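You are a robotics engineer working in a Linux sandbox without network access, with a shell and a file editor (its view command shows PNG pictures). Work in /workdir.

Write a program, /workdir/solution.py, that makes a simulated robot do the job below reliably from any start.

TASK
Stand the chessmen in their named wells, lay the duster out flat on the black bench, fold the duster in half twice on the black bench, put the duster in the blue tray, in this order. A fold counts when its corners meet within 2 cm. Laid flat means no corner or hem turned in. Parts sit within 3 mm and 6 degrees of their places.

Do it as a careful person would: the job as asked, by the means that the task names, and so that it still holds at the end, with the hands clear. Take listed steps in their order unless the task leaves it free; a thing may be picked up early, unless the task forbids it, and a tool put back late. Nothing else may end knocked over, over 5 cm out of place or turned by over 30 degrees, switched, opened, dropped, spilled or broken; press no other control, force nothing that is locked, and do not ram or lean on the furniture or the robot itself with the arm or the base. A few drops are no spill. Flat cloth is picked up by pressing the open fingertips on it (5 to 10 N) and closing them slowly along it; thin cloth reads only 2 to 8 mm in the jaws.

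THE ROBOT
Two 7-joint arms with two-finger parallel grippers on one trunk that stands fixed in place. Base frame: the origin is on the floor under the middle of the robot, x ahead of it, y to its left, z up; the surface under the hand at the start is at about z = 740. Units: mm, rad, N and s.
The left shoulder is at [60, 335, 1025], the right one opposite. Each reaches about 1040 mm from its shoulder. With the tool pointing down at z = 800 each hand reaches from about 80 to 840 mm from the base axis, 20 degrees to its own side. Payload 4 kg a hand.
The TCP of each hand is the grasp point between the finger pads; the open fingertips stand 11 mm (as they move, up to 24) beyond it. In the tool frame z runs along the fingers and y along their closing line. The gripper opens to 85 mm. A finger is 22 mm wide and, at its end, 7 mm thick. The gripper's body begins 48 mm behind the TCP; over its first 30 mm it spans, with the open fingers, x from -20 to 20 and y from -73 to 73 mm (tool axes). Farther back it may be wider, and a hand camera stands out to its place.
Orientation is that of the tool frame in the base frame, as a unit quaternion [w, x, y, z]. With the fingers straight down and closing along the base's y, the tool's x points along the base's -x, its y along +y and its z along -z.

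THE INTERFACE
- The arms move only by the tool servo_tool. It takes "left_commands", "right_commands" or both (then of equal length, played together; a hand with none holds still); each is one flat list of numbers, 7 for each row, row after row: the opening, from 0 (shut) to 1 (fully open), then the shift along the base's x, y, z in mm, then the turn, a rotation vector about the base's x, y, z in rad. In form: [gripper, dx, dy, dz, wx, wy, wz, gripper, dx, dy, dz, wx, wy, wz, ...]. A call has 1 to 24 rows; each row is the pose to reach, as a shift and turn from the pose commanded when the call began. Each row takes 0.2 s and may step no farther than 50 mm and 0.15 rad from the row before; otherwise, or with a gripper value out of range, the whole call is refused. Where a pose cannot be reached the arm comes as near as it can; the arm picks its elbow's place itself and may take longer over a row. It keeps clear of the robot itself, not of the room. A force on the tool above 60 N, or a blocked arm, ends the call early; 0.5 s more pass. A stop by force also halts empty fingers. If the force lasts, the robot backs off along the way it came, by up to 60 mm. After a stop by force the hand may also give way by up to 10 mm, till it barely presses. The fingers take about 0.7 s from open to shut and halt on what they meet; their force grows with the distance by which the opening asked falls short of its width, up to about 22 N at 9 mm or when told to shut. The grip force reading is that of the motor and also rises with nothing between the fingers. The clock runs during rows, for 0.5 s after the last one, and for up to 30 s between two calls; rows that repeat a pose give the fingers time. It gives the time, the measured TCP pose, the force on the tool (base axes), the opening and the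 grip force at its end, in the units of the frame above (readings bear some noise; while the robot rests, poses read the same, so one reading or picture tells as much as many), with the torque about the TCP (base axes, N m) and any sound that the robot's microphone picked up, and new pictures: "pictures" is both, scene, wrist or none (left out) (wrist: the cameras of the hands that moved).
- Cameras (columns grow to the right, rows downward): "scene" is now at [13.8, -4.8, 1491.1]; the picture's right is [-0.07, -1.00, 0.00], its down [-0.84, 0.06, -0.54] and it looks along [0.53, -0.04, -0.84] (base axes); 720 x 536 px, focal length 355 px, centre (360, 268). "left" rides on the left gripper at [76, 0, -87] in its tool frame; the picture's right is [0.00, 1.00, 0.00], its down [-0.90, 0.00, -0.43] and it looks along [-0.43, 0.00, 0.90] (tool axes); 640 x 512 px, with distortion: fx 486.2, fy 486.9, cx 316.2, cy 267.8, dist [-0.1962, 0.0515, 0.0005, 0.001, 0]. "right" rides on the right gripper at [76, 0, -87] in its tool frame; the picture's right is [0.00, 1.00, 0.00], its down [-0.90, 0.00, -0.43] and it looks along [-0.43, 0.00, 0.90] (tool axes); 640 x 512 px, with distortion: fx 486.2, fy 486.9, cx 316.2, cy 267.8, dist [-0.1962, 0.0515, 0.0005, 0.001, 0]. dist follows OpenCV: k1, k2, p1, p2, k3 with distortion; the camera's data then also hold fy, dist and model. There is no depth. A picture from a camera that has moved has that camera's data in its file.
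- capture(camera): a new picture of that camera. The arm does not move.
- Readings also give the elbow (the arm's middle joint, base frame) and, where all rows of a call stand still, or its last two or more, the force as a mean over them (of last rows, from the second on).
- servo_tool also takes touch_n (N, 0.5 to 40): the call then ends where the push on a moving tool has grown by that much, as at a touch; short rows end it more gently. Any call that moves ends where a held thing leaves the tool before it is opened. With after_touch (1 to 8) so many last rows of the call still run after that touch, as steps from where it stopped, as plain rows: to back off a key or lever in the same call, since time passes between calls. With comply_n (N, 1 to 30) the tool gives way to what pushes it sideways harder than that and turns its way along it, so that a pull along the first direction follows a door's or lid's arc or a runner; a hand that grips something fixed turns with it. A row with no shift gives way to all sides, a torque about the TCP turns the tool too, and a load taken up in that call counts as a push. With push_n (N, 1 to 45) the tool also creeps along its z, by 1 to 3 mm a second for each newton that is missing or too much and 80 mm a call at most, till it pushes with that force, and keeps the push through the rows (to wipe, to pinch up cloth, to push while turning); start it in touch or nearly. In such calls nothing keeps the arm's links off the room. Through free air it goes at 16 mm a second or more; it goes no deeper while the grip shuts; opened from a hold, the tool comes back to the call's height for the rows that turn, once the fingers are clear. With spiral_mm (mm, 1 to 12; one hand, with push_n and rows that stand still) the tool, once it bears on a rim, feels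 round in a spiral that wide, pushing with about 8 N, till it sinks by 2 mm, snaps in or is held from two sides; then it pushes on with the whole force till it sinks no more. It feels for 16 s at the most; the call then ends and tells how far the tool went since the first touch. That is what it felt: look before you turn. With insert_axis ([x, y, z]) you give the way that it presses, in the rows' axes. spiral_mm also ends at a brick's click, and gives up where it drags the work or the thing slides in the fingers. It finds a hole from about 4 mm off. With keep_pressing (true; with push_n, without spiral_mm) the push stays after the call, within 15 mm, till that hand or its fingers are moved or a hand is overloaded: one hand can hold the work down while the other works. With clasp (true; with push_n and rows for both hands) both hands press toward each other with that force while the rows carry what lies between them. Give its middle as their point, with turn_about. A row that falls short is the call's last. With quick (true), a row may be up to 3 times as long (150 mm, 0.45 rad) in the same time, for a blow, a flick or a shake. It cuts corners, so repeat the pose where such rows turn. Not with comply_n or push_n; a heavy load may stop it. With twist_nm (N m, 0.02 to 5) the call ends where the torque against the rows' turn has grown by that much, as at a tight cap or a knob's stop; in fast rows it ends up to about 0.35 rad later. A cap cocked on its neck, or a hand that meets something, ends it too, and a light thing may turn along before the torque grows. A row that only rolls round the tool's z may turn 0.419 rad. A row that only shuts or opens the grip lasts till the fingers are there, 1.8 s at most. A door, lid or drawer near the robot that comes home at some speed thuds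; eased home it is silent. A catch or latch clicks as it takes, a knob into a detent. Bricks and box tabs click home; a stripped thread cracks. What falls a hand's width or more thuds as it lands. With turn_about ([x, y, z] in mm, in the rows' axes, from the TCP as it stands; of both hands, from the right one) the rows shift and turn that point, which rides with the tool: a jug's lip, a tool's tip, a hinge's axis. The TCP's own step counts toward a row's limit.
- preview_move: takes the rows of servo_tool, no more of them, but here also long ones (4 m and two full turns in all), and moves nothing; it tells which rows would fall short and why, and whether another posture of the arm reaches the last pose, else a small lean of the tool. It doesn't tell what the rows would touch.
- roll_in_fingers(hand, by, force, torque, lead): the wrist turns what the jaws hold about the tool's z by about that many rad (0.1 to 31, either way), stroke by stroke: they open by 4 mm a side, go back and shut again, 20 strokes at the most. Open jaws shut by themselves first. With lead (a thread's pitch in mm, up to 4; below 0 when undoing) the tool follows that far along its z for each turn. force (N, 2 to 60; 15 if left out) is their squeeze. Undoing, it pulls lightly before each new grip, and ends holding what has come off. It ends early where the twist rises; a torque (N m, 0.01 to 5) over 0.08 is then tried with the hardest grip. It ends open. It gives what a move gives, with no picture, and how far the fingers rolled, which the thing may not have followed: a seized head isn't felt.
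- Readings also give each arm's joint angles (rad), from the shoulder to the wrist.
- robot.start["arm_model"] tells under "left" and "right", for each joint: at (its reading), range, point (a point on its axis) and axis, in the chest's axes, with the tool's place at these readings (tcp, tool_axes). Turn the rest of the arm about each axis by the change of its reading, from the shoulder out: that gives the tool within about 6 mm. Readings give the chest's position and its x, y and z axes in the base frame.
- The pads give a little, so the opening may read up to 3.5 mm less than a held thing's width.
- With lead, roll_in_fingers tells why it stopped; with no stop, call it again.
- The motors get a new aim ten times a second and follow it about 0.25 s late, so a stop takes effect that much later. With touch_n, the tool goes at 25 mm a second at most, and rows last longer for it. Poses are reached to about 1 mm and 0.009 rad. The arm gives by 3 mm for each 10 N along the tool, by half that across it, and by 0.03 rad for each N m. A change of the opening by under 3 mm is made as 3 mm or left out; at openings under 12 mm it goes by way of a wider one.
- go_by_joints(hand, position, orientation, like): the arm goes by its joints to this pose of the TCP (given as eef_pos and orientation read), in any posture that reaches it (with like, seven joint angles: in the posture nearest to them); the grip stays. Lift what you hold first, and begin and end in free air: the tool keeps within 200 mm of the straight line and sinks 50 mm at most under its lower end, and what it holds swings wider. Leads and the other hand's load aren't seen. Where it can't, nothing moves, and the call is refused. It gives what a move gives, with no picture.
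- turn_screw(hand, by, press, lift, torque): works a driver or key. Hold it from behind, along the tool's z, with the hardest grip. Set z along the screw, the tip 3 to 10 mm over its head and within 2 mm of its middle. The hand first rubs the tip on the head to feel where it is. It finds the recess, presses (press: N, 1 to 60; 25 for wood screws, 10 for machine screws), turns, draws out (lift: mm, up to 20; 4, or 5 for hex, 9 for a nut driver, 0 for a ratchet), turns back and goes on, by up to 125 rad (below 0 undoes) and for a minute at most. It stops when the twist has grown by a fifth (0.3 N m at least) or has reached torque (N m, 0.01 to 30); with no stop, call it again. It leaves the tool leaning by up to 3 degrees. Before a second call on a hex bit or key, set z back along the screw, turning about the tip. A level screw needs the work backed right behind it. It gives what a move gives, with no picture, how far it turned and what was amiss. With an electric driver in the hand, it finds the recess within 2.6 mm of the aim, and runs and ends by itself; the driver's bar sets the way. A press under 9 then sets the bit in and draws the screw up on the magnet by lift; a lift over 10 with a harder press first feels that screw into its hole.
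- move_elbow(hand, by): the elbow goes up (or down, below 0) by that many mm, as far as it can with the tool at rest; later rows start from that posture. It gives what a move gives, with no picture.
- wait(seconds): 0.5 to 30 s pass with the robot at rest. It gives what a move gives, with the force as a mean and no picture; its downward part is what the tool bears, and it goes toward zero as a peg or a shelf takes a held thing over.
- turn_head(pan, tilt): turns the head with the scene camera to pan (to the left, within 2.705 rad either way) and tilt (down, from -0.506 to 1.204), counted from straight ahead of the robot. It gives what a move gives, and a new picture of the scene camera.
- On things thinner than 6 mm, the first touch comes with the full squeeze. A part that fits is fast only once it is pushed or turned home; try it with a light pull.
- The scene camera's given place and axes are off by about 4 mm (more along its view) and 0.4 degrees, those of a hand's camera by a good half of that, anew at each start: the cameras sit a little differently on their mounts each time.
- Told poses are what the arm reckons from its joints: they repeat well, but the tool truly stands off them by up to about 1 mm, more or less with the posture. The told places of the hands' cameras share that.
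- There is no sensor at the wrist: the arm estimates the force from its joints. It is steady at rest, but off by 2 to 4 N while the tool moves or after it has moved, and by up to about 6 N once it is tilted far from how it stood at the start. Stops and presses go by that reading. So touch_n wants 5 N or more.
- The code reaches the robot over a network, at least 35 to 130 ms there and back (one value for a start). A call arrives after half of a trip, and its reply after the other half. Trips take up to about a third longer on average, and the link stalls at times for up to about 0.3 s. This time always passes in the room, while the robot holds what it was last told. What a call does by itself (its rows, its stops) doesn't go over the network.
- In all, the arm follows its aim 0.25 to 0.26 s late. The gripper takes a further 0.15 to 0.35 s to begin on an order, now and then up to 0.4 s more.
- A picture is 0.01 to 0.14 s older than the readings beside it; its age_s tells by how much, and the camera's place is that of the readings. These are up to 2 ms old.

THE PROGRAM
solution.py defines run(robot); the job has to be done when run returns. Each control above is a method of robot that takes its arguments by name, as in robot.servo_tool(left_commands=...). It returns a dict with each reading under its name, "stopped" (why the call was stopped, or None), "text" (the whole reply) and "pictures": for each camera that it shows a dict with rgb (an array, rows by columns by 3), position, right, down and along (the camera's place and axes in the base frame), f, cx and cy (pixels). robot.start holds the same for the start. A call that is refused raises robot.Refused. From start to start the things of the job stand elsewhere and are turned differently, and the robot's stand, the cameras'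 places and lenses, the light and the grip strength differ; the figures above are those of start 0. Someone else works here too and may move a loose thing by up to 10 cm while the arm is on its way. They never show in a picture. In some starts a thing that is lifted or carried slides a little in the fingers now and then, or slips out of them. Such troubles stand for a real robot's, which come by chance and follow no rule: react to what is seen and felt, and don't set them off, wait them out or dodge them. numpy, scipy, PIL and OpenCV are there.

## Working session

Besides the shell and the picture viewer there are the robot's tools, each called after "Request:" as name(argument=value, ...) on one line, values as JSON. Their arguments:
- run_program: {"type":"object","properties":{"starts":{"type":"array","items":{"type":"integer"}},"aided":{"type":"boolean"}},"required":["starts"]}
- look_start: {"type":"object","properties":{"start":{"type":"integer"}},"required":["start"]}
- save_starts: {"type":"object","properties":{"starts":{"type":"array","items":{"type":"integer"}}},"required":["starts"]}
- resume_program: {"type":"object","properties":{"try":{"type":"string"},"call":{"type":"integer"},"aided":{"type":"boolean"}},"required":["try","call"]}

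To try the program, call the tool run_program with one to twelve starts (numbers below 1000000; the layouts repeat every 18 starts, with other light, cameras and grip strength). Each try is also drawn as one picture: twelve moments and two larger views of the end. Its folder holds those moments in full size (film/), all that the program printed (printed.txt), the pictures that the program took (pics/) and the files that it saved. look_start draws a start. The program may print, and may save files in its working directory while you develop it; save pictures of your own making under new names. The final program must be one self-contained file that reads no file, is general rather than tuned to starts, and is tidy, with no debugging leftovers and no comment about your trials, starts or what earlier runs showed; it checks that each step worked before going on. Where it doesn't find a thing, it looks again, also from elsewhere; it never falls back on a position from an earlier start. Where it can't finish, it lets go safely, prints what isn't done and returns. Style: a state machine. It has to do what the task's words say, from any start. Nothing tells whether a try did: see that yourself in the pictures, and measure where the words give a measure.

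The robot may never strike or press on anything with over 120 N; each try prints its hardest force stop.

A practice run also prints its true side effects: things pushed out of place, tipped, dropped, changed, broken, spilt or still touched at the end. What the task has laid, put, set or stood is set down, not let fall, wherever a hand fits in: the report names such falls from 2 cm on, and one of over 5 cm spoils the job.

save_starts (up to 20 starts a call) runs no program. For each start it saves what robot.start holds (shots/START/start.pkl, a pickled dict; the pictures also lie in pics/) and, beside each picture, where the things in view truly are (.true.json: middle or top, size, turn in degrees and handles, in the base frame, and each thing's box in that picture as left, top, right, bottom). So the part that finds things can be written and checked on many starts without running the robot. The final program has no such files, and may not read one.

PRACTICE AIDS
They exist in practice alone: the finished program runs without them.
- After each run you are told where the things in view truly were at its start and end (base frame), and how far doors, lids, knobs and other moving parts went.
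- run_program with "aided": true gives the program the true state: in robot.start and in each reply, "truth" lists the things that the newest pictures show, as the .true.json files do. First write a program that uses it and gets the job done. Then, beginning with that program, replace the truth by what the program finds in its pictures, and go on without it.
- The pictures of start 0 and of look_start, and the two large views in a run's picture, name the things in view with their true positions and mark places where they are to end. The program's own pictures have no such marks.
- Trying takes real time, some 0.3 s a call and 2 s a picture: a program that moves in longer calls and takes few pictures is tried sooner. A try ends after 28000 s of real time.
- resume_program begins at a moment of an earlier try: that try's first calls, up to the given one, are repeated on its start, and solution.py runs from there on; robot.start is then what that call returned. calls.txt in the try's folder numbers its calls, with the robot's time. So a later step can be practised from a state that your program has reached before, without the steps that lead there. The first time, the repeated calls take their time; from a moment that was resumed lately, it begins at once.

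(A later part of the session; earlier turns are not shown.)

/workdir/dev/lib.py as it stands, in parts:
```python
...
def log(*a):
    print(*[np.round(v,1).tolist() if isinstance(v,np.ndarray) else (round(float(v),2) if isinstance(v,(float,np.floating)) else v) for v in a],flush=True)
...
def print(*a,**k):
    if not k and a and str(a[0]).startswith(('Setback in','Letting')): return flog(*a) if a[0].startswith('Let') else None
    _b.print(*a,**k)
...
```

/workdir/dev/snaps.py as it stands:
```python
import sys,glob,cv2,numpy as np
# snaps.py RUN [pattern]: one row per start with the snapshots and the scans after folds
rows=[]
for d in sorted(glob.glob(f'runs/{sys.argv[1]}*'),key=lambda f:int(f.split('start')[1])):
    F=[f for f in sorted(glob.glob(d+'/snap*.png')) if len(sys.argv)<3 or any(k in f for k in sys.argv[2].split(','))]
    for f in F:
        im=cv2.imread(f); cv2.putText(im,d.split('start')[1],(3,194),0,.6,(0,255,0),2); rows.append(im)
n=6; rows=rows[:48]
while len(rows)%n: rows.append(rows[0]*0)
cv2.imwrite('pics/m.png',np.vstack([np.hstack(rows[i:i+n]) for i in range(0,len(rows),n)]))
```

```bash
cd /workdir && for s in 44 78 54; do echo == $s; grep -nE "STATE (first|second|square|put|move|find)|untidy [12]|hang|tray margin|SETBACK|arch|caught" runs/063_start$s/log.txt | cut -c1-200; grep -A4 -E "STATE second_fold" runs/063_start$s/log.txt | grep pinched; done; python3 dev/snaps.py 063_start44 ; cp pics/m.png pics/m44.png; python3 dev/snaps.py 063_start78; cp pics/m.png pics/m78.png;  python3 dev/snaps.py 063_start54; cp pics/m.png pics/m54.png; python3 -c "
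import cv2,numpy as np
cv2.imwrite('pics/m.png',np.vstack([cv2.imread(f'pics/m{s}.png') for s in (44,78,54)]))"
```

```text
== 44
61:  down [0.3, 0.1, -4.7] [0.2, -0.0, 0.1] 21.8 stopped in row 6 (left hand): the force on the tool changed by as much as was asked; the commanded pose now lies on the row's line, as far along as the
76:  down [-0.3, -0.4, -5.4] [-0.3, 0.5, 0.1] 21.8 stopped in row 6 (left hand): the force on the tool changed by as much as was asked; the commanded pose now lies on the row's line, as far along as t
91:  down [0.3, 0.4, -5.3] [0.3, 1.1, -0.1] 20.7 stopped in row 6 (left hand): the force on the tool changed by as much as was asked; the commanded pose now lies on the row's line, as far along as the
106:  down [0.1, 1.6, -4.6] [0.0, -0.3, 0.0] 20.7 stopped in row 6 (left hand): the force on the tool changed by as much as was asked; the commanded pose now lies on the row's line, as far along as th
121:  down [-0.1, -0.0, -4.9] [-0.6, 0.1, -0.1] 12.9 stopped in row 6 (left hand): the force on the tool changed by as much as was asked; the commanded pose now lies on the row's line, as far along as
151:  down [0.2, 0.3, -5.6] [0.4, -0.4, 0.1] 22.6 stopped in row 6 (left hand): the force on the tool changed by as much as was asked; the commanded pose now lies on the row's line, as far along as th
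166:  down [0.2, 0.2, -5.7] [0.4, 0.5, 0.1] 22.6 stopped in row 7 (left hand): the force on the tool changed by as much as was asked; the commanded pose now lies on the row's line, as far along as the
181:STATE find_duster t 330.8 rt 413.67
272:STATE first_fold t 646.5 rt 1039.65
273: hang 4.13 1.03 2 [547.0, -174.5] -90 0.5 0
279:  snap hang call 394 l [419.0, 45.7, 898.1] 2.0 r [675.0, 44.9, 899.5] 2.0 [[-275, 0, -126], [-266, 0, -124], [20, 28, -123], [16, 5, -128]]
288:  untidy 1 [0.12, 0.4, 0.68, 0.56, 0.2, 0.48, 0.1] [294.6, 146.3, 292.2, 142.1]
289:STATE second_fold t 710.6 rt 1132.35
290: hang 3.84 0.93 2 [562.5, -46.0] 0 0.2 0
295:  snap arch call 427 l [545.9, -64.1, 762.7] 60.5 r [545.2, -168.1, 794.1] 8.6 [[-141, -34, -22], [-140, -32, -22], [119, -28, -21], [129, -32, -22]]
296:  arch 18 8.75
297:  snap arch call 432 l [546.2, -63.8, 763.0] 60.5 r [545.8, -163.3, 805.4] 8.6 [[-137, -36, -22], [-136, -35, -22], [114, -27, -21], [123, -33, -22]]
298:  arch 18 15.0
299:  snap arch call 437 l [545.8, -63.4, 763.3] 60.5 r [546.1, -156.9, 818.4] 8.6 [[-131, -42, -22], [-130, -41, -22], [108, -29, -21], [116, -36, -22]]
300:  arch 26 22.5
301:SETBACK Setback('the arch could not be gripped') t 760.1 call 440
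302:STATE find_duster t 762.9 rt 1243.11
315:  untidy 1 [0.11, 7.71, 1.22, 1.62, 2.03, 2.82, 3.63] [147.9, 208.1, 126.5, 260.4]
428:STATE first_fold t 1215.9 rt 2172.18
429: hang 4.03 1.03 2 [547.0, -174.5] -90 0.5 -1
435:  snap hang call 674 l [418.2, 45.5, 898.2] 2.0 r [675.3, 45.3, 900.2] 2.0 [[-275, 5, -132], [-270, 9, -133], [23, 5, -126], [18, 0, -129]]
445:  untidy 1 [0.26, -0.03, 0.28, 0.4, 0.1, 0.41, -0.29] [294.0, 146.8, 296.4, 147.5]
446:STATE second_fold t 1274.9 rt 2263.0
447: hang 3.72 0.93 2 [562.5, -46.0] 0 0.2 0
451:  snap arch call 701 l [547.9, -64.2, 763.2] 60.1 r [547.9, -177.5, 794.4] 2.3 [[-136, -13, -21], [-132, -11, -21], [131, -8, -18], [130, -8, -22]]
452:  arch 18 20.0
453:  snap caught call 706 l [547.3, -65.8, 752.0] 2.7 r [547.8, -177.5, 794.4] 2.3 [[-112, 3, -10], [-101, 6, -10], [107, 9, -6], [110, 8, -11]]
454:  snap arch call 711 l [547.5, -64.7, 763.1] 60.1 r [547.1, -172.1, 805.9] 2.3 [[-113, 1, -21], [-103, 5, -21], [107, 7, -17], [110, 5, -22]]
455:  arch 18 11.25
456:  snap arch call 716 l [547.8, -64.8, 763.4] 60.1 r [547.7, -166.1, 817.8] 2.3 [[-114, -3, -21], [-104, 2, -21], [103, 4, -18], [105, 2, -22]]
457:  arch 26 45.0
458:  snap caught call 720 l [547.8, -66.4, 758.1] 3.1 r [547.7, -166.1, 817.9] 2.3 [[-93, 5, -16], [-83, 9, -16], [87, 12, -11], [91, 10, -17]]
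460:  snap hang call 727 l [288.3, 16.0, 913.6] 3.1 r [288.0, -108.2, 913.4] 2.3 [[-24, 146, -99], [-22, 143, -87], [11, 148, -88], [-6, 146, -100]]
469:  untidy 2 [0.85, 0.76, 0.55, 0.47, 0.69, 1.14, 0.34, 1.65, 2.09] [131.3, 143.6, 153.7, 142.9]
  pinched right [545.7, -181.1] 54 2.0
  pinched right [547.4, -184.0] 54 2.3
== 78
48:SETBACK Setback('the left hand did not arrive: stopped in row 7 (left hand): the held thing left the tool; the commanded pose is now the measured one') t 111.7 call 58
77:  down [0.1, -0.0, -4.1] [1.1, -0.2, -0.1] 22.4 stopped in row 6 (left hand): the force on the tool changed by as much as was asked; the commanded pose now lies on the row's line, as far along as t
107:  down [-0.0, 0.1, -5.5] [0.1, -0.5, 0.3] 20.4 stopped in row 6 (left hand): the force on the tool changed by as much as was asked; the commanded pose now lies on the row's line, as far along as t
122:  down [-0.5, 0.5, -5.6] [0.2, 0.0, 0.2] 20.4 stopped in row 6 (left hand): the force on the tool changed by as much as was asked; the commanded pose now lies on the row's line, as far along as th
137:  down [-0.2, -0.7, -4.1] [-0.4, -0.1, 0.1] 12.8 stopped in row 6 (left hand): the force on the tool changed by as much as was asked; the commanded pose now lies on the row's line, as far along as
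182:  down [0.2, 0.0, -4.9] [-0.1, -0.0, 0.1] 22.8 stopped in row 6 (left hand): the force on the tool changed by as much as was asked; the commanded pose now lies on the row's line, as far along as t
197:STATE find_duster t 312.8 rt 343.57
322:STATE first_fold t 708.8 rt 1140.48
323: hang 3.02 1.34 2 [461.5, -27.0] 75 0.5 -15
328:  snap hang call 436 l [280.3, -205.8, 897.3] 2.0 r [529.2, -271.8, 897.7] 2.0 [[-267, 61, -131], [14, -1, -132], [22, 13, -130], [-264, 66, -131]]
337:  untidy 1 [0.22, 0.01, 0.23, 0.23, 0.12, 0.58, -0.36] [295.3, 146.4, 295.9, 148.4]
338:STATE second_fold t 767.7 rt 1245.11
339: hang 4.77 0.97 2 [468.5, -38.0] 0 0.2 16
343:  snap arch call 467 l [460.5, -31.9, 794.4] 2.4 r [432.2, -134.9, 763.4] 60.4 [[-101, 46, -18], [128, 0, -21], [131, 1, -22], [-102, 46, -19]]
344:  arch 18 42.5
345:  snap caught call 471 l [460.5, -32.0, 794.5] 2.4 r [432.7, -133.1, 757.9] 2.0 [[-75, 14, -14], [100, -17, -16], [102, -16, -16], [-74, 14, -15]]
346:  snap arch call 476 l [458.8, -36.8, 806.5] 2.4 r [431.7, -135.2, 763.2] 60.4 [[-74, 17, -19], [104, -12, -22], [105, -11, -22], [-74, 17, -20]]
347:  arch 18 16.25
348:  snap arch call 481 l [457.5, -42.7, 817.1] 2.4 r [431.6, -134.8, 763.2] 60.4 [[-70, 15, -18], [105, -8, -22], [106, -7, -22], [-68, 15, -19]]
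349:  arch 26 41.25
350:  snap caught call 485 l [457.6, -42.7, 817.2] 2.4 r [432.1, -133.3, 757.7] 2.0 [[-50, 7, -13], [97, -13, -16], [98, -11, -16], [-48, 7, -14]]
351:SETBACK Setback('the arch could not be gripped') t 862.3 call 488
352:STATE find_duster t 865.0 rt 1528.97
366:  untidy 1 [0.31, 11.37, 1.45, 1.48, 3.24, 4.56, 6.5] [141.1, 171.1, 150.6, 168.0]
514:STATE first_fold t 1409.3 rt 2531.64
515: hang 3.23 1.35 2 [461.5, -27.0] 75 0.5 76
520:  snap hang call 772 l [279.3, -206.6, 897.8] 2.0 r [529.3, -272.2, 897.5] 2.0 [[-271, 75, -130], [-268, 64, -130], [21, 0, -129], [16, 2, -130]]
  pinched left [463.9, -19.4] 54 2.0
  pinched left [462.3, -25.2] 61 2.4
== 54
63:  down [-0.1, -0.0, -6.1] [0.6, -0.1, 0.1] 22.4 stopped in row 6 (left hand): the force on the tool changed by as much as was asked; the commanded pose now lies on the row's line, as far along as t
93:  down [0.1, 0.0, -5.2] [-0.5, 0.3, -0.1] 20.8 stopped in row 6 (left hand): the force on the tool changed by as much as was asked; the commanded pose now lies on the row's line, as far along as th
108:  down [-0.2, 0.4, -6.4] [-0.9, 0.4, -0.1] 20.8 stopped in row 7 (left hand): the force on the tool changed by as much as was asked; the commanded pose now lies on the row's line, as far along as 
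123:  down [0.0, 0.6, -6.1] [-0.1, 0.7, 0.0] 12.9 stopped in row 7 (left hand): the force on the tool changed by as much as was asked; the commanded pose now lies on the row's line, as far along as th
138:  down [0.7, -0.3, -4.7] [0.3, -0.0, -0.1] 13.2 stopped in row 6 (left hand): the force on the tool changed by as much as was asked; the commanded pose now lies on the row's line, as far along as 
153:  down [0.2, 0.4, -5.5] [-0.1, 0.1, -0.2] 22.8 stopped in row 6 (left hand): the force on the tool changed by as much as was asked; the commanded pose now lies on the row's line, as far along as t
168:  down [0.1, -0.3, -5.2] [0.1, 0.3, 0.1] 22.8 stopped in row 6 (left hand): the force on the tool changed by as much as was asked; the commanded pose now lies on the row's line, as far along as th
183:STATE find_duster t 336.7 rt 395.42
476:STATE first_fold t 1358.1 rt 2515.88
477: hang 4.02 1.46 2 [434.0, -230.5] -90 0.1 0
483:  snap hang call 730 l [303.6, -10.3, 898.0] 2.0 r [564.2, -10.2, 898.7] 2.0 [[-269, -11, -129], [-262, -13, -119], [20, -17, -126], [9, -45, -108]]
493:  untidy 1 [0.02, 0.84, 0.75, 0.52, 0.6, 0.8, 0.32] [292.5, 137.2, 293.3, 146.8]
494:STATE second_fold t 1420.7 rt 2606.29
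495: hang 5.83 1.45 2 [493.8, -113.6] -12 0.2 -7
500:  snap arch call 763 l [444.6, -130.0, 764.3] 60.4 r [436.4, -231.7, 794.5] 2.3 [[-111, 4, -22], [-92, -21, -22], [114, -24, -23], [90, -46, -23]]
501:  arch 18 47.5
502:  snap caught call 767 l [444.5, -131.7, 758.5] 2.3 r [436.4, -231.7, 794.5] 2.3 [[-100, 9, -18], [-83, -17, -18], [108, -17, -18], [86, -43, -18]]
503:  snap arch call 772 l [443.9, -130.5, 763.9] 60.1 r [435.6, -225.4, 805.6] 2.3 [[-93, 9, -22], [-76, -18, -22], [107, -17, -23], [82, -41, -23]]
504:  arch 18 50.0
505:  snap caught call 776 l [443.8, -132.0, 758.1] 3.6 r [435.6, -225.4, 805.5] 2.3 [[-78, 15, -16], [-64, -13, -16], [87, -3, -17], [69, -34, -17]]
507:  snap hang call 783 l [178.3, 13.1, 913.1] 3.6 r [153.5, -102.1, 912.9] 2.3 [[27, 118, -93], [10, 90, -81], [43, 109, -95], [22, 94, -91]]
517:  untidy 2 [1.06, 0.29, 0.94, 0.84, 0.87, 0.83, -0.06, 1.81, 1.3] [148.3, 151.0, 140.7, 155.5]
  pinched right [434.9, -244.2] 54 2.0
```

View /workdir/pics/m.png

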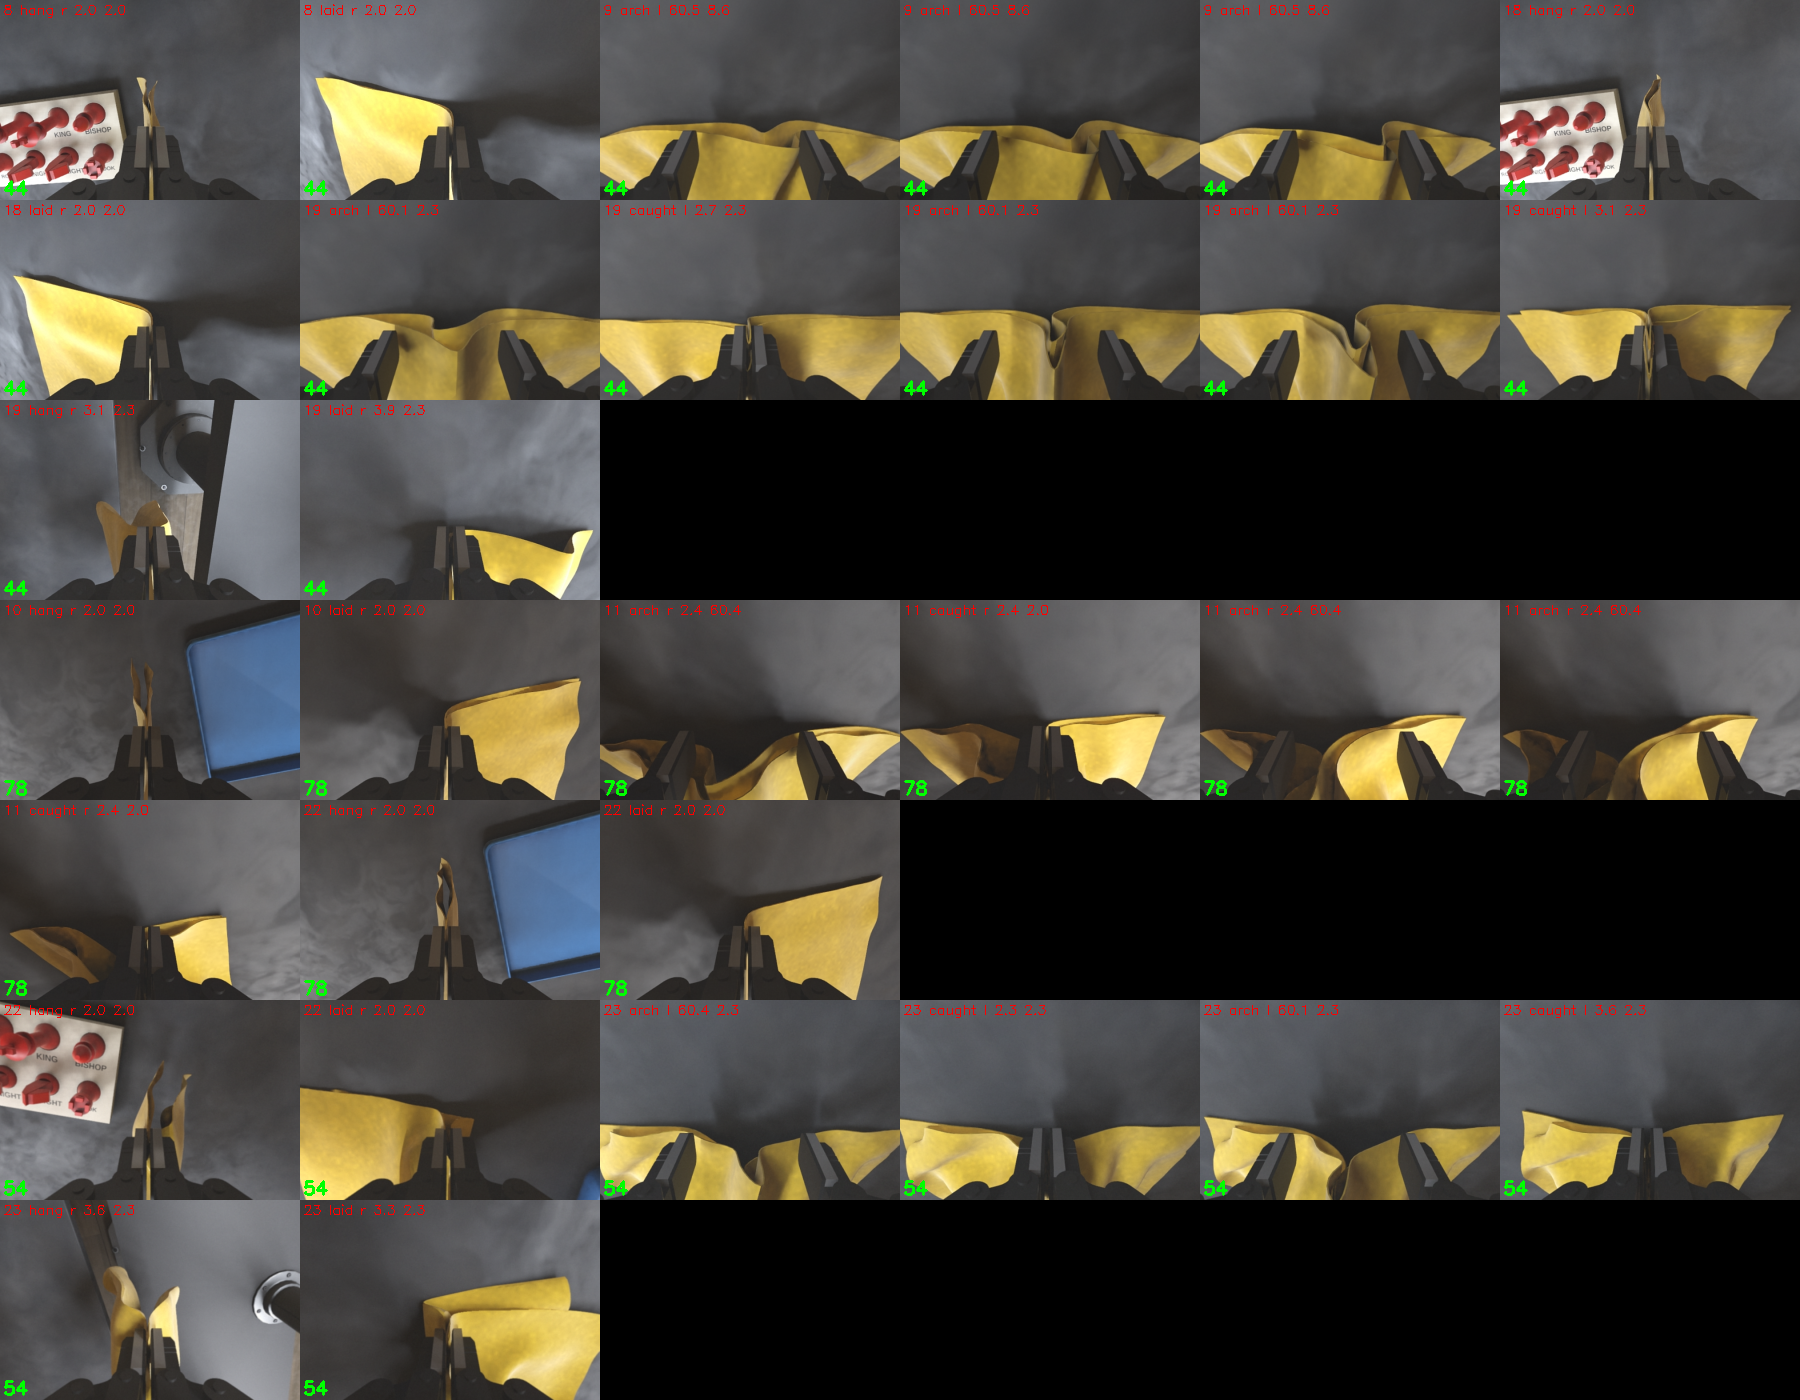

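```bash
cd /workdir && cat dev/t_arch.py; for r in 060 061 062 063; do python3 dev/t_arch.py $r | cut -c1-200; done
```

```text
import sys,glob,re,json,numpy as np
for run in sys.argv[1:]:
  for d in sorted(glob.glob(f'runs/{run}_start*')):
    L=open(d+'/log.txt').read().splitlines(); st=None; info=[]
    def C(l): return np.array(json.loads(re.search(r'\[\[.*\]\]',l).group()))
    def G(l):
        c=C(l); return round(np.linalg.norm(c[:,None]-c,axis=2).max())
    for i,l in enumerate(L):
        w=l.split()
        if not w: continue
        if w[0]=='STATE' and w[1]!='examine': st=w[1]; info=[]
        if st!='second_fold': continue
        if w[0]=='pinched': info+=['p'+w[-1]]
        if w[0]=='arch': info+=[f'{w[1]}:{w[2]}']
        if w[:2]==['snap','caught']: info+=['c',w[8],w[13]]
        if w[0]=='stretched': info+=['T',w[2],w[3],w[4]]
        if w[0]=='SETBACK': print(d[5:],*info,l[:70]); st=None
        if w[0]=='scan' and w[1]!='by':
            u=[x for x in L[i:] if 'untidy' in x][:1]; m=eval(re.search(r'\[.*?\]',u[0]).group())
            print(d[5:],w[1],*info,'=> gap',G(l),'u',max(m),int(np.argmax(m))); st=None
060_start0 10 p3.2 c 4.4 3.2 T 1.46 3.6 3.2 => gap 21 u 1.01 5
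060_start1 16 p2.3 c 4.0 2.3 T -0.32 4.0 2.3 => gap 11 u 0.6 5
060_start11 7 p2.4 c 3.2 2.4 T 0.78 3.2 2.4 => gap 19 u 0.77 5
060_start12 9 p2.8 c 4.4 2.8 T 0.26 4.4 2.8 => gap 14 u 0.62 5
060_start13 10 p2.3 c 2.3 3.5 T 0.76 2.3 3.5 => gap 13 u 0.54 5
060_start14 12 p2.3 c 4.4 2.3 T 1.0 4.4 2.3 => gap 10 u 0.58 5
060_start16 16 p2.4 c 2.4 3.2 T 2.69 2.4 2.7 => gap 21 u 0.99 5
060_start17 9 p2.4 c 2.4 4.1 T -0.76 2.4 4.1 => gap 17 u 0.64 5
060_start2 23 p2.4 c 4.3 2.4 T 0.29 4.3 2.4 => gap 9 u 0.76 5
060_start3 16 p2.5 c 3.2 2.5 T -0.25 3.2 2.5 => gap 16 u 0.73 0
060_start6 11 p2.3 c 2.3 4.1 T 0.26 2.3 4.1 => gap 15 u 0.65 0
060_start8 16 p1.9 c 3.0 1.9 T 0.44 3.0 1.9 => gap 122 u 5.16 3
060_start8 27 p1.9 c 3.0 1.9 T 0.53 3.0 1.9 => gap 26 u 1.92 5
061_start19 13 p2.6 54:23.75 c 4.5 2.6 T -0.52 4.5 2.6 => gap 13 u 0.8 5
061_start19 28 p2.6 54:41.25 c 3.5 2.6 T 1.85 3.5 2.6 => gap 20 u 1.48 5
061_start23 10 p2.4 54:46.25 c 2.4 3.7 T 0.96 2.4 3.7 => gap 18 u 1.43 3
061_start33 11 p2.4 54:22.5 c 2.9 3.5 T -0.07 2.9 3.5 => gap 15 u 0.91 5
061_start34 9 p4.0 54:32.5 c 3.6 4.8 T 0.27 4.0 4.8 => gap 8 u 0.81 0
061_start40 13 p2.9 54:20.0 c 2.9 2.4 T 0.06 2.9 2.4 => gap 57 u 5.9 3
061_start40 33 p2.4 54:20.0 c 3.6 2.4 T 0.75 3.6 2.4 => gap 20 u 1.56 5
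061_start42 9 p2.4 54:20.0 c 2.4 3.2 T 0.74 2.4 3.2 => gap 15 u 1.07 5
061_start42 30 p8.0 54:10.0 66:13.75 78:15.0 c 1.9 8.0 T 1.82 1.9 2.9 => gap 46 u 2.34 5
061_start43 26 p2.8 54:17.5 66:65.0 c 2.8 3.6 T 2.15 2.8 3.6 => gap 19 u 0.87 5
061_start45 10 p2.1 54:22.5 c 3.2 2.1 T -0.73 3.2 2.1 => gap 17 u 1.32 5
061_start46 12 p2.3 54:23.75 c 4.0 2.3 T -0.35 4.0 2.3 => gap 15 u 0.58 0
061_start46 25 p2.3 54:36.25 c 2.6 2.3 T 1.44 2.6 2.3 => gap 24 u 1.28 5
061_start8 11 p3.3 54:58.75 c 4.4 3.3 T 1.18 4.4 3.3 => gap 12 u 0.78 5
061_start8 23 p0.7 p4.4 54:28.75 c 3.3 4.4 T 1.05 3.3 4.4 => gap 35 u 4.22 0
061_start8 37 p1.9 54:26.25 c 3.7 1.9 T 0.98 3.7 1.9 => gap 30 u 1.35 5
062_start21 13 p2.0 p2.5 54:52.5 c 5.3 2.5 T 2.08 5.3 2.5 => gap 12 u 0.85 7
062_start21 38 p2.5 54:47.5 c 4.5 2.5 T 1.84 4.5 2.5 => gap 15 u 0.71 3
062_start26 10 p2.4 54:47.5 c 3.1 2.4 T 1.02 3.1 2.4 => gap 13 u 1.06 8
062_start31 8 p2.3 54:63.75 c 2.3 4.0 T -1.35 2.3 4.0 => gap 11 u 0.41 8
062_start36 46 p2.3 54:16.25 66:20.0 c 2.3 3.6 T 2.18 2.3 3.6 => gap 17 u 0.9 7
062_start37 10 p4.4 54:40.0 c 4.8 4.4 T 1.45 4.8 4.4 => gap 11 u 0.58 0
062_start38 12 p2.4 54:21.25 c 3.6 2.4 T 0.41 3.6 2.4 => gap 20 u 0.73 3
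062_start48 16 p4.0 54:13.75 66:15.0 78:20.0 c 3.5 4.0 T 2.56 3.5 4.0 => gap 54 u 1.05 7
062_start48 31 p2.4 54:62.5 c 4.4 2.4 T 2.38 4.0 2.4 => gap 12 u 1.09 3
062_start52 10 p2.9 54:43.75 c 2.9 3.6 T -0.27 2.9 3.6 => gap 14 u 0.88 3
062_start58 10 p2.8 54:53.75 c 3.2 2.8 T 0.15 3.2 2.8 => gap 21 u 1.24 7
062_start58 27 p2.8 54:21.25 c 2.8 2.8 T 0.8 2.8 2.8 => gap 58 u 5.44 3
062_start58 39 p2.4 54:21.25 c 3.6 2.4 T 0.15 3.6 2.4 => gap 9 u 0.62 7
062_start61 11 p2.5 54:28.75 c 2.5 6.8 T 2.03 2.5 6.8 => gap 19 u 0.73 5
062_start64 11 p2.4 54:57.5 c 2.4 3.6 T -1.04 2.4 3.6 => gap 20 u 0.72 5
063_start35 8 p3.6 18:16.25 18:20.0 c 3.6 5.2 T 0.89 3.6 5.2 => gap 18 u 0.9 0
063_start39 10 p2.2 18:40.0 c 4.1 2.2 T -0.35 4.1 2.2 => gap 12 u 0.53 7
063_start44 p2.0 p8.6 18:8.75 18:15.0 26:22.5 SETBACK Setback('the arch could not be gripped') t 760.1 call 440
063_start44 19 p2.3 18:20.0 c 2.7 2.3 18:11.25 26:45.0 c 3.1 2.3 T 5.03 3.1 2.3 => gap 24 u 2.09 8
063_start49 11 p4.0 18:15.0 18:18.75 c 4.0 3.6 T 0.6 4.0 3.6 => gap 19 u 0.54 3
063_start54 23 p2.0 p2.3 18:47.5 c 2.3 2.3 18:50.0 c 3.6 2.3 T 0.83 3.6 2.3 => gap 33 u 1.81 7
063_start55 11 p2.4 18:17.5 18:23.75 c 4.0 2.4 T 1.85 4.0 2.4 => gap 12 u 0.46 8
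063_start56 10 p2.1 18:17.5 18:20.0 c 4.4 2.1 T 2.38 3.1 2.1 => gap 15 u 0.55 7
063_start66 11 p2.4 18:42.5 c 2.7 2.4 18:65.0 c 3.5 2.4 T 0.97 3.5 2.4 => gap 22 u 1.14 7
063_start76 10 p2.5 18:52.5 c 3.2 2.5 T 1.1 3.2 2.5 => gap 14 u 0.59 7
063_start78 p2.0 p2.4 18:42.5 c 2.4 2.0 18:16.25 26:41.25 c 2.4 2.0 SETBACK Setback('the arch could not be gripped') t 862.3 call 488
063_start82 13 p2.3 18:65.0 c 3.4 2.3 T -0.3 3.4 2.3 => gap 16 u 0.98 0
```

```bash
cd /workdir && cat > dev/t_mark1.py <<'EOF'
import re,glob,ast,numpy as np,sys
rows=[]
for f in sorted(glob.glob('runs/0[56]*/log.txt')):
    if int(f[5:8])<int(sys.argv[1]): continue
    C=None; st=''
    for l in open(f):
        w=l.split()
        if not w: continue
        if w[0]=='STATE' and w[1]!='examine': st=w[1]
        if w[0]=='scan' and w[1]!='by':
            m=re.search(r'(\[\[.*\]\])',l); C=np.array(ast.literal_eval(m.group(1))) if m else None; n=w[1]
        if w[:2]==['untidy','1'] and C is not None and st=='first_fold':
            m=ast.literal_eval(re.search(r'(\[.*?\])',l).group(1)); D=np.linalg.norm(C[:,None]-C,axis=2)+np.eye(4)*999
            rows.append((max(m),D.min(1).max(),f[5:-8],n,st,m,l.split(']')[1]))
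rows.sort(key=lambda r:r[0])
for r in rows:
    if r[0]>0.62 or r[1]>12: print(f'{r[0]:.2f} k{np.argmax(r[5])} gap {r[1]:.0f}',*r[2:4],*r[5:])
print(len(rows))
EOF
python3 dev/t_mark1.py 55; cat dev/t_mend.py | head -30
```

```text
0.43 k3 gap 27 060_start6 10 [0.37, -0.02, 0.34, 0.43, 0.23, 0.33, -0.36]  [295.4, 146.7, 297.4, 147.9
0.46 k3 gap 13 060_start13 9 [0.31, 0.07, 0.35, 0.46, 0.24, 0.36, -0.29]  [296.7, 145.8, 295.9, 146.9
0.56 k5 gap 13 063_start35 7 [0.08, 0.02, 0.26, 0.23, 0.16, 0.56, -0.22]  [147.0, 292.8, 147.1, 294.0
0.58 k3 gap 13 060_start3 15 [0.38, 0.16, 0.43, 0.58, 0.17, 0.36, -0.16]  [145.4, 295.1, 144.8, 297.5
0.64 k2 gap 9 060_start12 8 [0.31, 0.08, 0.64, 0.62, 0.19, 0.37, -0.15]  [292.3, 146.6, 296.7, 145.6
0.64 k0 gap 8 060_start16 15 [0.64, 0.1, 0.41, 0.56, 0.22, 0.34, -0.26]  [145.9, 300.6, 145.4, 294.6
0.65 k3 gap 6 061_start40 12 [0.38, 0.15, 0.51, 0.65, 0.27, 0.39, -0.28]  [297.6, 144.8, 296.2, 147.2
0.68 k2 gap 6 061_start46 24 [0.6, 0.1, 0.68, 0.59, 0.32, 0.61, -0.27]  [296.6, 145.4, 300.2, 146.7
0.68 k5 gap 6 062_start37 9 [0.12, 0.1, 0.19, 0.27, 0.1, 0.68, -0.19]  [146.9, 294.3, 145.4, 294.6
0.68 k2 gap 6 063_start44 8 [0.12, 0.4, 0.68, 0.56, 0.2, 0.48, 0.1]  [294.6, 146.3, 292.2, 142.1
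0.68 k5 gap 6 063_start56 9 [0.2, 0.05, 0.59, 0.6, 0.27, 0.68, -0.16]  [295.0, 145.9, 295.7, 147.0
0.69 k2 gap 9 061_start19 27 [0.52, 0.09, 0.69, 0.6, 0.3, 0.63, -0.27]  [296.3, 145.5, 299.3, 147.1
0.69 k3 gap 11 061_start8 10 [0.25, 0.19, 0.53, 0.69, 0.39, 0.57, -0.14]  [147.8, 296.1, 144.4, 295.7
0.69 k3 gap 5 062_start21 12 [0.19, 0.18, 0.68, 0.69, 0.23, 0.56, -0.09]  [144.5, 294.7, 147.1, 295.4
0.71 k5 gap 6 063_start39 9 [0.11, 0.12, 0.29, 0.36, 0.12, 0.71, -0.16]  [147.8, 291.7, 145.5, 294.4
0.74 k3 gap 16 062_start36 45 [0.03, 0.18, 0.62, 0.74, 0.31, 0.37, -0.04]  [293.1, 145.1, 291.0, 146.9
0.80 k3 gap 8 062_start61 10 [0.63, 0.12, 0.78, 0.8, 0.36, 0.48, -0.24]  [301.2, 147.7, 293.0, 145.2
0.81 k3 gap 7 060_start0 9 [0.37, 0.26, 0.71, 0.81, 0.27, 0.48, -0.11]  [295.2, 143.7, 297.4, 145.9
0.82 k5 gap 7 061_start45 9 [0.49, 0.12, 0.73, 0.71, 0.17, 0.82, -0.26]  [294.4, 145.2, 298.9, 148.4
0.83 k3 gap 12 062_start58 9 [0.15, 0.21, 0.67, 0.83, 0.04, 0.35, -0.03]  [144.1, 294.9, 145.0, 294.6
0.84 k1 gap 41 063_start54 22 [0.02, 0.84, 0.75, 0.52, 0.6, 0.8, 0.32]  [292.5, 137.2, 293.3, 146.8
0.93 k0 gap 12 060_start17 8 [0.93, -0.03, 0.7, 0.87, 0.43, 0.54, -0.58]  [304.2, 146.8, 295.5, 148.8
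0.97 k5 gap 21 061_start42 29 [0.84, 0.48, 0.6, 0.64, 0.39, 0.97, -0.25]  [303.0, 148.2, 298.0, 141.3
1.20 k0 gap 11 061_start42 18 [1.2, -0.03, 0.82, 0.98, 0.44, 0.33, -0.58]  [307.4, 147.8, 295.0, 146.8
1.21 k5 gap 7 063_start56 7 [0.1, 0.12, 0.47, 0.39, 0.24, 1.21, -0.13]  [294.3, 145.2, 293.6, 147.1
1.35 k3 gap 23 062_start60 14 [0.59, 0.25, 1.18, 1.35, 0.32, 0.43, -0.11]  [300.7, 143.7, 294.3, 145.3
1.79 k2 gap 38 061_start19 10 [1.07, 0.19, 1.79, 1.67, 0.25, 0.87, -0.37]  [144.4, 301.1, 145.1, 305.9
60
import sys,glob,re,json,numpy as np
for run in sys.argv[1:]:
  for d in sorted(glob.glob(f'runs/{run}_start*')):
    L=open(d+'/log.txt').read().splitlines(); scans=[]; act=None
    for i,l in enumerate(L):
        w=l.split()
        if not w: continue
        if w[0]=='spread': act=(w[3],[(np.array(json.loads(a)),float(b)) for a,b in re.findall(r'\((\[.*?\]), ([\d.]+)\)',l)],w[1],w[2])
        if w[0]=='STATE' and w[1] not in ('spread','examine'): act=None
        if w[0]=='scan' and w[1]!='by' and '[[' in l:
            C=np.array(json.loads(re.search(r'\[\[.*\]\]',l).group())); tips=[]
            for x in L[i+1:i+7]:
                if x.startswith('   tip'): tips.append((np.array(json.loads(re.search(r'\[.*?\]',x).group())),float(x.split('] ')[1].split()[0])))
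                else: break
            dd=[min([(t[1]) for t in tips if np.linalg.norm(t[0]-c[:2])<15],default=99) for c in C]
            u=[x for x in L[i:i+9] if 'untidy' in x][:1]; u=max(eval(re.search(r'\[.*?\]',u[0]).group())) if u else None
            cur=dict(n=w[1],a=float(w[3]),C=C,dd=np.array(dd),u=u)
            if act and scans and scans[-1]['a']>.88 and scans[-1]['dd'].max()>7 and u:
                p=scans[-1]; held=[int(np.argmin(np.linalg.norm(p['C'][:,:2]-q,axis=1))) for q,_ in act[1]]
                print(d[5:],p['n'],p['a'],act[0],' '.join(f"{'*' if k in held else ' '}{a:2.0f}>{b:<2.0f}" for k,(a,b) in enumerate(zip(p['dd'],cur['dd']))),'=>',cur['a'],u)
            if u: act=None
            scans.append(cur)
```

```bash
cd /workdir && python3 dev/t_mend.py 060 061 062 063 | cut -c1-160; python3 dev/brief.py 062 3000 | grep start60 | cut -c1-900; grep -E "spread|scan [0-9]" runs/062_start60/log.txt | grep -v STATE | cut -c1-170 | sed -n 10,60p
```

```text
060_start0 6 0.94 HC+ * 2>3   99>2    2>1  * 0>3  => 0.96 6.4
060_start1 9 1.01 CC- * 2>1    1>1    2>0  *13>99 => 0.98 4.88
060_start1 10 0.98 CC+ * 1>4  * 1>1    0>0   99>1  => 1.01 1.33
060_start1 12 1.02 CC- * 3>1    0>1    1>1  *99>99 => 1.02 2.03
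060_start1 13 1.02 CC- * 1>2  * 1>2    1>0   99>2  => 1.01 0.73
060_start13 6 1.01 CC-   4>2  * 2>3  * 1>1   99>1  => 1.03 1.18
060_start14 8 1.01 CC+ * 1>2  * 1>0    3>1   99>99 => 1.02 2.72
060_start14 9 1.02 CC+ * 2>1    0>1    1>1  *99>2  => 1.02 0.82
060_start16 10 0.89 CC+ * 1>2    6>1   99>2  * 1>1  => 1.01 1.61
060_start8 23 0.97 CH+   7>3    2>9  * 2>3  * 1>1  => 0.9 13.25
060_start8 24 0.9 CC- * 3>3    9>3    3>2  * 1>2  => 1.01 0.93
061_start0 23 0.9 CH+   6>99 * 3>99 * 3>2   14>2  => 0.82 21.43
061_start0 25 0.99 CC-   1>1    3>3  *10>8  * 1>1  => 1.01 1.78
061_start0 26 1.01 CC-   1>1    3>3  * 8>8  * 1>1  => 1.0 2.23
061_start0 27 1.0 hh+   1>99 * 3>99   8>2  * 1>3  => 0.84 19.46
061_start0 29 0.9 HC+ * 1>3  * 3>5    8>3    4>3  => 0.91 11.56
061_start19 7 0.95 CC+   2>1  * 3>2  * 1>2    7>2  => 1.01 1.44
061_start23 7 0.95 CC+   9>1  * 2>1  * 1>2    2>1  => 1.03 0.59
061_start40 8 0.89 CC+ * 1>7    6>2   99>1  * 0>1  => 0.88 15.85
061_start40 30 1.0 CC-  12>1    2>1  * 4>2  * 3>1  => 1.03 0.79
061_start42 5 0.94 CC+   3>3  * 1>2  * 1>1    8>2  => 1.01 1.47
061_start42 26 0.89 CC-  99>1    2>2  * 1>2  * 1>2  => 1.0 2.13
061_start43 7 0.95 CC+   3>2  * 1>2  * 1>4    8>2  => 1.01 1.34
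061_start43 11 1.0 CC-   3>1  * 0>1  * 2>2   99>1  => 1.04 1.1
061_start43 17 0.96 CC-   2>2  * 1>1  * 1>3   99>2  => 1.02 1.19
061_start43 19 0.97 CC-  15>1  * 1>2  * 2>2    2>2  => 1.03 1.14
061_start46 5 0.89 cc+ * 8>7    3>99   3>3  * 2>2  => 0.9 13.61
061_start46 6 0.9 CH-   7>2   99>2  * 3>2  * 2>1  => 0.99 3.13
061_start46 9 1.02 CC- * 2>2  * 1>2    8>2    0>0  => 1.03 0.82
061_start8 34 0.91 CC- * 4>2    2>1   99>1  * 0>1  => 1.02 0.98
062_start21 9 0.92 CC-  11>1  * 0>1  * 6>99   2>3  => 0.99 3.38
062_start21 10 0.99 CC- * 1>0  * 1>2   99>1    3>1  => 1.03 0.85
062_start21 24 0.9 CC-  99>2  * 0>1  * 1>4   99>9  => 1.02 2.65
062_start21 25 1.02 CC- * 2>1  * 1>1    4>1    9>8  => 1.03 2.99
062_start21 26 1.03 CC- * 1>4    1>1    1>1  * 8>2  => 0.99 3.53
062_start21 30 1.01 CC-  12>1  * 1>8  * 1>2    3>4  => 0.93 9.55
062_start21 31 0.93 HC- * 1>1  * 8>99   2>1    4>4  => 0.98 3.9
062_start21 32 0.98 CC- * 1>3   99>1    1>1  * 4>7  => 0.92 10.59
062_start21 33 0.92 CH- * 3>2  * 1>3    1>1    7>2  => 1.0 1.96
062_start26 6 0.91 CC+ * 0>9    3>2   14>2  * 0>2  => 0.91 12.29
062_start26 7 0.91 CC-   9>1    2>1  * 2>1  * 2>3  => 1.02 0.84
062_start31 5 0.98 CC+ * 1>1  * 1>1    8>1    2>4  => 1.01 0.92
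062_start36 38 0.95 cc+ * 3>9  * 0>1    6>2   99>99 => 0.89 14.33
062_start36 39 0.89 CC-   9>1  * 1>3  * 2>2   99>7  => 1.0 1.92
062_start36 41 1.0 CC- * 2>7  * 2>1    1>0    7>7  => 0.98 4.95
062_start36 42 0.98 CC- * 7>3    1>1    0>0  * 7>5  => 0.99 2.88
062_start37 6 0.92 CC-   2>2  * 1>2  * 0>2   99>1  => 1.01 1.07
062_start48 10 0.95 CH+ * 1>4  * 1>1    4>1   99>1  => 1.0 1.94
062_start48 12 0.96 HC- * 2>1  * 3>99  12>4    2>0  => 0.97 5.73
062_start48 13 0.97 CC- * 1>4   99>1    4>1  * 0>7  => 1.03 0.93
062_start48 23 0.94 CC+ * 2>4  * 1>0    7>1    5>2  => 0.99 3.66
062_start48 25 0.94 HC- * 2>1  * 3>99  17>6    1>1  => 0.88 15.17
062_start58 35 0.9 CC-  99>2    1>2  * 2>1  * 0>5  => 0.97 5.89
062_start60 23 0.95 CC- * 1>0    5>5   99>11 * 0>1  => 0.99 3.53
062_start60 24 0.99 CC- * 0>0    5>5   11>13 * 1>1  => 0.99 3.48
062_start60 25 0.99 CC- * 0>1  * 5>5   13>21   1>1  => 0.96 6.65
062_start60 26 0.96 hh-   1>99 * 5>99  21>8  * 1>99 => 0.71 33.54
062_start60 31 1.0 CC- * 0>1  * 1>0   12>9    3>1  => 0.99 3.52
062_start60 32 0.99 CC+   1>1  * 0>99 * 9>99   1>99 => 0.85 18.73
062_start60 34 0.89 CC- * 1>2  *99>10  15>8    1>1  => 0.92 10.55
062_start60 35 0.92 CC+ * 2>1   10>4    8>19 * 1>99 => 0.97 5.47
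062_start60 40 0.96 CC+ * 1>2  * 5>1   13>17   6>99 => 0.96 6.28
062_start60 41 0.96 HC- * 2>0    1>2   17>11 *99>99 => 0.98 4.32
062_start61 8 0.9 CC- * 3>1  * 1>1    8>1    8>2  => 1.02 0.75
062_start64 7 0.94 CC- * 0>2  * 3>1   10>1    4>2  => 1.01 1.06
063_start39 7 0.98 CC-   2>2  * 3>2  * 0>1   99>1  => 1.02 0.81
063_start44 5 0.9 CC-  99>1    1>1  * 1>1  * 2>7  => 1.0 2.16
063_start44 16 0.94 CC+ * 1>1  * 4>0    8>2    1>1  => 1.02 0.41
063_start54 19 0.98 HC- * 2>99  99>4    1>1  * 1>2  => 0.97 5.55
063_start54 20 0.97 CC-  99>2    4>3  * 1>1  * 2>1  => 1.03 0.89
063_start66 8 0.97 CC-   4>2   10>3  * 1>1  * 1>1  => 1.02 0.81
063_start78 7 0.94 CC-   7>0  * 1>2  * 1>9    4>1  => 0.97 5.07
063_start78 8 0.97 CC+ * 0>1    2>2    9>3  * 1>0  => 1.03 0.69
063_start82 10 0.96 CC+  99>1    1>1  * 1>9  * 1>0  => 1.03 0.87
start60 20 find@278 20 cc- 30 29 cc+ 74 CC- !spread:; the commanded pose is now the measured one 312! find@477 20 c+ 30 cc- 53 53 cc+ 74 cc- 77 CH+ 97 98 CC- 102u1.0 F1(23)u1.4 CH+ 45 45 c+ 33 cc+ 37 36 cc- 58 CC+ 83 cc+ 83 HC- 95 CC- 99 CC- 99 CC- 96 hh- 71 HH+ 79 CH+ 79 79 HC- 100 CC- 99 CC+ 85 CC- 89 CC- 92 CC+ 97 hh+ 66 66 cc- 85 HC- 96 CC+ 96 HC- 98 CC-
 spread 19.04 2.3 c+ ([427.0, -114.0], 9.5)
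scan 6 area 0.3 floor 0.73 true 0.31 [[481.0, -194.0, 745.0], [461.0, -95.0, 741.0], [295.0, -91.0, 771.0], [451.0, -213.0, 774.0]] t 566.9 rt 1037.48
 spread 14.66 2.29 cc- ([282.0, -74.0], 8.1) ([506.0, -146.0], 11.7)
scan 7 area 0.53 floor -0.18 true 0.53 [[557.0, -306.0, 744.0], [624.0, -192.0, 741.0], [602.0, 37.0, 741.0], [432.0, -146.0, 767.0]] t 621.7 rt 1221.74
scan 8 area 0.53 floor 0.29 true 0.53 [[557.0, -306.0, 744.0], [624.0, -192.0, 741.0], [602.0, 37.0, 741.0], [432.0, -146.0, 767.0]] t 631.0 rt 1235.28
 spread 11.15 4.14 cc+ ([412.0, -128.0], 5.4) ([558.0, -306.0], 6.1)
scan 9 area 0.74 floor 0.93 true 0.73 [[265.0, -265.0, 746.0], [507.0, -221.0, 741.0], [526.0, -110.0, 751.0], [283.0, -26.0, 773.0]] t 689.3 rt 1393.14
 spread 12.7 1.21 cc- ([542.0, -46.0], 4.4) ([264.0, -12.0], 8.0)
scan 10 area 0.77 floor -0.89 true 0.76 [[364.0, -35.0, 746.0], [413.0, -303.0, 753.0], [556.0, -275.0, 750.0], [575.0, 2.0, 758.0]] t 748.5 rt 1519.76
 spread -0.48 3.26 CH+ ([364.0, -38.0], 1.1) ([403.0, -276.0], 1.0)
scan 11 area 0.97 floor 0.18 true 0.95 [[185.0, -37.0, 731.0], [200.0, -322.0, 750.0], [481.0, -313.0, 741.0], [476.0, -35.0, 741.0]] t 809.3 rt 1636.34
scan 12 area 0.98 floor -0.59 true 0.95 [[185.0, -37.0, 731.0], [200.0, -322.0, 750.0], [481.0, -313.0, 741.0], [476.0, -35.0, 741.0]] t 818.6 rt 1648.37
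 spread 1.37 1.43 CC- ([482.0, -309.0], 3.4) ([475.0, -35.0], 1.3)
scan 13 area 1.02 floor -1.17 true 0.98 [[340.0, 1.0, 744.0], [344.0, -287.0, 750.0], [628.0, -296.0, 741.0], [635.0, -3.0, 741.0]] t 873.9 rt 1773.87
scan 14 area 0.51 floor 1.15 true 0.51 [[287.0, -113.0, 746.0], [567.0, -186.0, 751.0], [585.0, -174.0, 744.0], [297.0, -116.0, 741.0]] t 932.0 rt 1885.57
 spread -2.3 2.69 CH+ ([287.0, -111.0], 0.8) ([546.0, -180.0], 0.9)
scan 15 area 0.45 floor 1.09 true 0.45 [[255.0, 1.0, 745.0], [245.0, -286.0, 748.0], [271.0, -293.0, 743.0], [272.0, -42.0, 741.0]] t 990.3 rt 2162.84
scan 16 area 0.45 floor 1.07 true 0.45 [[255.0, 1.0, 745.0], [245.0, -286.0, 748.0], [271.0, -293.0, 743.0], [272.0, -42.0, 741.0]] t 998.0 rt 2177.33
 spread 15.45 2.18 c+ ([246.0, -285.0], 2.9)
scan 17 area 0.33 floor 0.0 true 0.34 [[489.0, -141.0, 741.0], [245.0, -137.0, 746.0], [270.0, -161.0, 744.0], [496.0, -135.0, 741.0]] t 1048.3 rt 2429.92
 spread 10.9 4.56 cc+ ([246.0, -136.0], 5.3) ([543.0, -155.0], 7.4)
scan 18 area 0.37 floor 0.0 true 0.37 [[441.0, -201.0, 745.0], [278.0, 27.0, 756.0], [276.0, 2.0, 745.0], [290.0, -256.0, 741.0]] t 1109.4 rt 2804.22
scan 19 area 0.36 floor 0.0 true 0.37 [[441.0, -201.0, 745.0], [278.0, 27.0, 756.0], [276.0, 2.0, 745.0], [290.0, -256.0, 741.0]] t 1119.0 rt 2821.35
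 spread 8.08 1.18 cc- ([276.0, 28.0], 9.2) ([439.0, -201.0], 1.7)
scan 20 area 0.58 floor -0.49 true 0.57 [[609.0, -281.0, 743.0], [606.0, -35.0, 741.0], [591.0, -32.0, 748.0], [343.0, -166.0, 741.0]] t 1170.0 rt 3032.72
 spread -0.17 2.87 CC+ ([345.0, -167.0], 1.2) ([608.0, -280.0], 5.1)
scan 21 area 0.83 floor 0.05 true 0.79 [[348.0, -250.0, 741.0], [539.0, -271.0, 752.0], [577.0, -19.0, 765.0], [293.0, 31.0, 741.0]] t 1226.2 rt 3211.96
 spread 12.17 3.34 cc+ ([293.0, 30.0], 1.0) ([323.0, -251.0], 8.7)
scan 22 area 0.83 floor 1.11 true 0.8 [[266.0, -266.0, 741.0], [445.0, -268.0, 751.0], [541.0, -48.0, 752.0], [254.0, 17.0, 741.0]] t 1284.5 rt 3392.62
 spread 5.81 2.12 HC- ([466.0, -21.0], 1.5) ([255.0, 16.0], 1.3)
scan 23 area 0.95 floor -1.04 true 0.91 [[340.0, -13.0, 746.0], [339.0, -291.0, 752.0], [557.0, -282.0, 741.0], [634.0, -19.0, 741.0]] t 1339.3 rt 3555.77
 spread -0.19 2.05 CC- ([632.0, -21.0], 0.4) ([341.0, -15.0], 1.5)
scan 24 area 0.99 floor -0.67 true 0.96 [[640.0, 10.0, 743.0], [350.0, 2.0, 752.0], [350.0, -257.0, 741.0], [633.0, -288.0, 741.0]] t 1391.8 rt 3690.27
 spread -3.17 1.5 CC- ([631.0, -287.0], 0.5) ([639.0, 7.0], 0.5)
scan 25 area 0.99 floor -1.29 true 0.97 [[631.0, 13.0, 743.0], [341.0, -2.0, 751.0], [352.0, -266.0, 741.0], [635.0, -285.0, 741.0]] t 1451.5 rt 3824.17
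 spread -6.71 2.34 CC- ([629.0, 10.0], 0.3) ([340.0, -4.0], 4.5)
scan 26 area 0.96 floor -1.53 true 0.94 [[630.0, -284.0, 744.0], [622.0, 1.0, 751.0], [365.0, 8.0, 741.0], [336.0, -266.0, 741.0]] t 1506.0 rt 3945.62
 spread 10.32 1.67 hh- ([405.0, -271.0], 0.4) ([627.0, -135.0], 2.1)
scan 27 area 0.71 floor 0.8 true 0.7 [[533.0, -87.0, 741.0], [457.0, -49.0, 741.0], [332.0, -173.0, 741.0], [549.0, -296.0, 741.0]] t 1574.4 rt 4108.42
 spread 11.42 3.95 HH+ ([379.0, -190.0], 4.9) ([521.0, -298.0], 1.0)
scan 28 area 0.79 floor -0.19 true 0.78 [[532.0, -216.0, 749.0], [525.0, -44.0, 747.0], [262.0, 20.0, 744.0], [264.0, -258.0, 741.0]] t 1633.2 rt 4290.13
 spread 4.38 4.48 CH+ ([526.0, -44.0], 1.1) ([304.0, 2.0], 3.6)
scan 29 area 0.79 floor 0.07 true 0.79 [[434.0, -24.0, 749.0], [197.0, -24.0, 705.0], [222.0, -268.0, 686.0], [413.0, -294.0, 741.0]] t 1707.8 rt 4454.86
scan 30 area 0.79 floor 0.34 true 0.79 [[434.0, -24.0, 749.0], [197.0, -24.0, 705.0], [222.0, -268.0, 686.0], [413.0, -294.0, 741.0]] t 1715.6 rt 4465.51
 spread 6.02 1.55 HC- ([433.0, -277.0], 0.5) ([434.0, -22.0], 1.1)
scan 31 area 1.0 floor -2.06 true 0.99 [[643.0, -7.0, 743.0], [347.0, -9.0, 747.0], [350.0, -271.0, 741.0], [634.0, -301.0, 741.0]] t 1772.6 rt 4566.72
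 spread -3.51 2.26 CC- ([642.0, -9.0], 0.4) ([348.0, -10.0], 0.6)
scan 32 area 0.99 floor -0.18 true 0.96 [[647.0, -270.0, 746.0], [642.0, 24.0, 748.0], [353.0, -14.0, 741.0], [353.0, -263.0, 741.0]] t 1828.8 rt 4664.1
 spread -8.75 2.91 CC+ ([641.0, 24.0], 0.4) ([355.0, -15.0], 9.3)
scan 33 area 0.85 floor 0.79 true 0.83 [[526.0, -29.0, 747.0], [288.0, -1.0, 740.0], [269.0, -266.0, 746.0], [453.0, -298.0, 741.0]] t 1900.0 rt 4795.71
 spread 4.61 1.15 CC- ([525.0, -28.0], 0.9) ([276.0, 19.0], 2.3)
```

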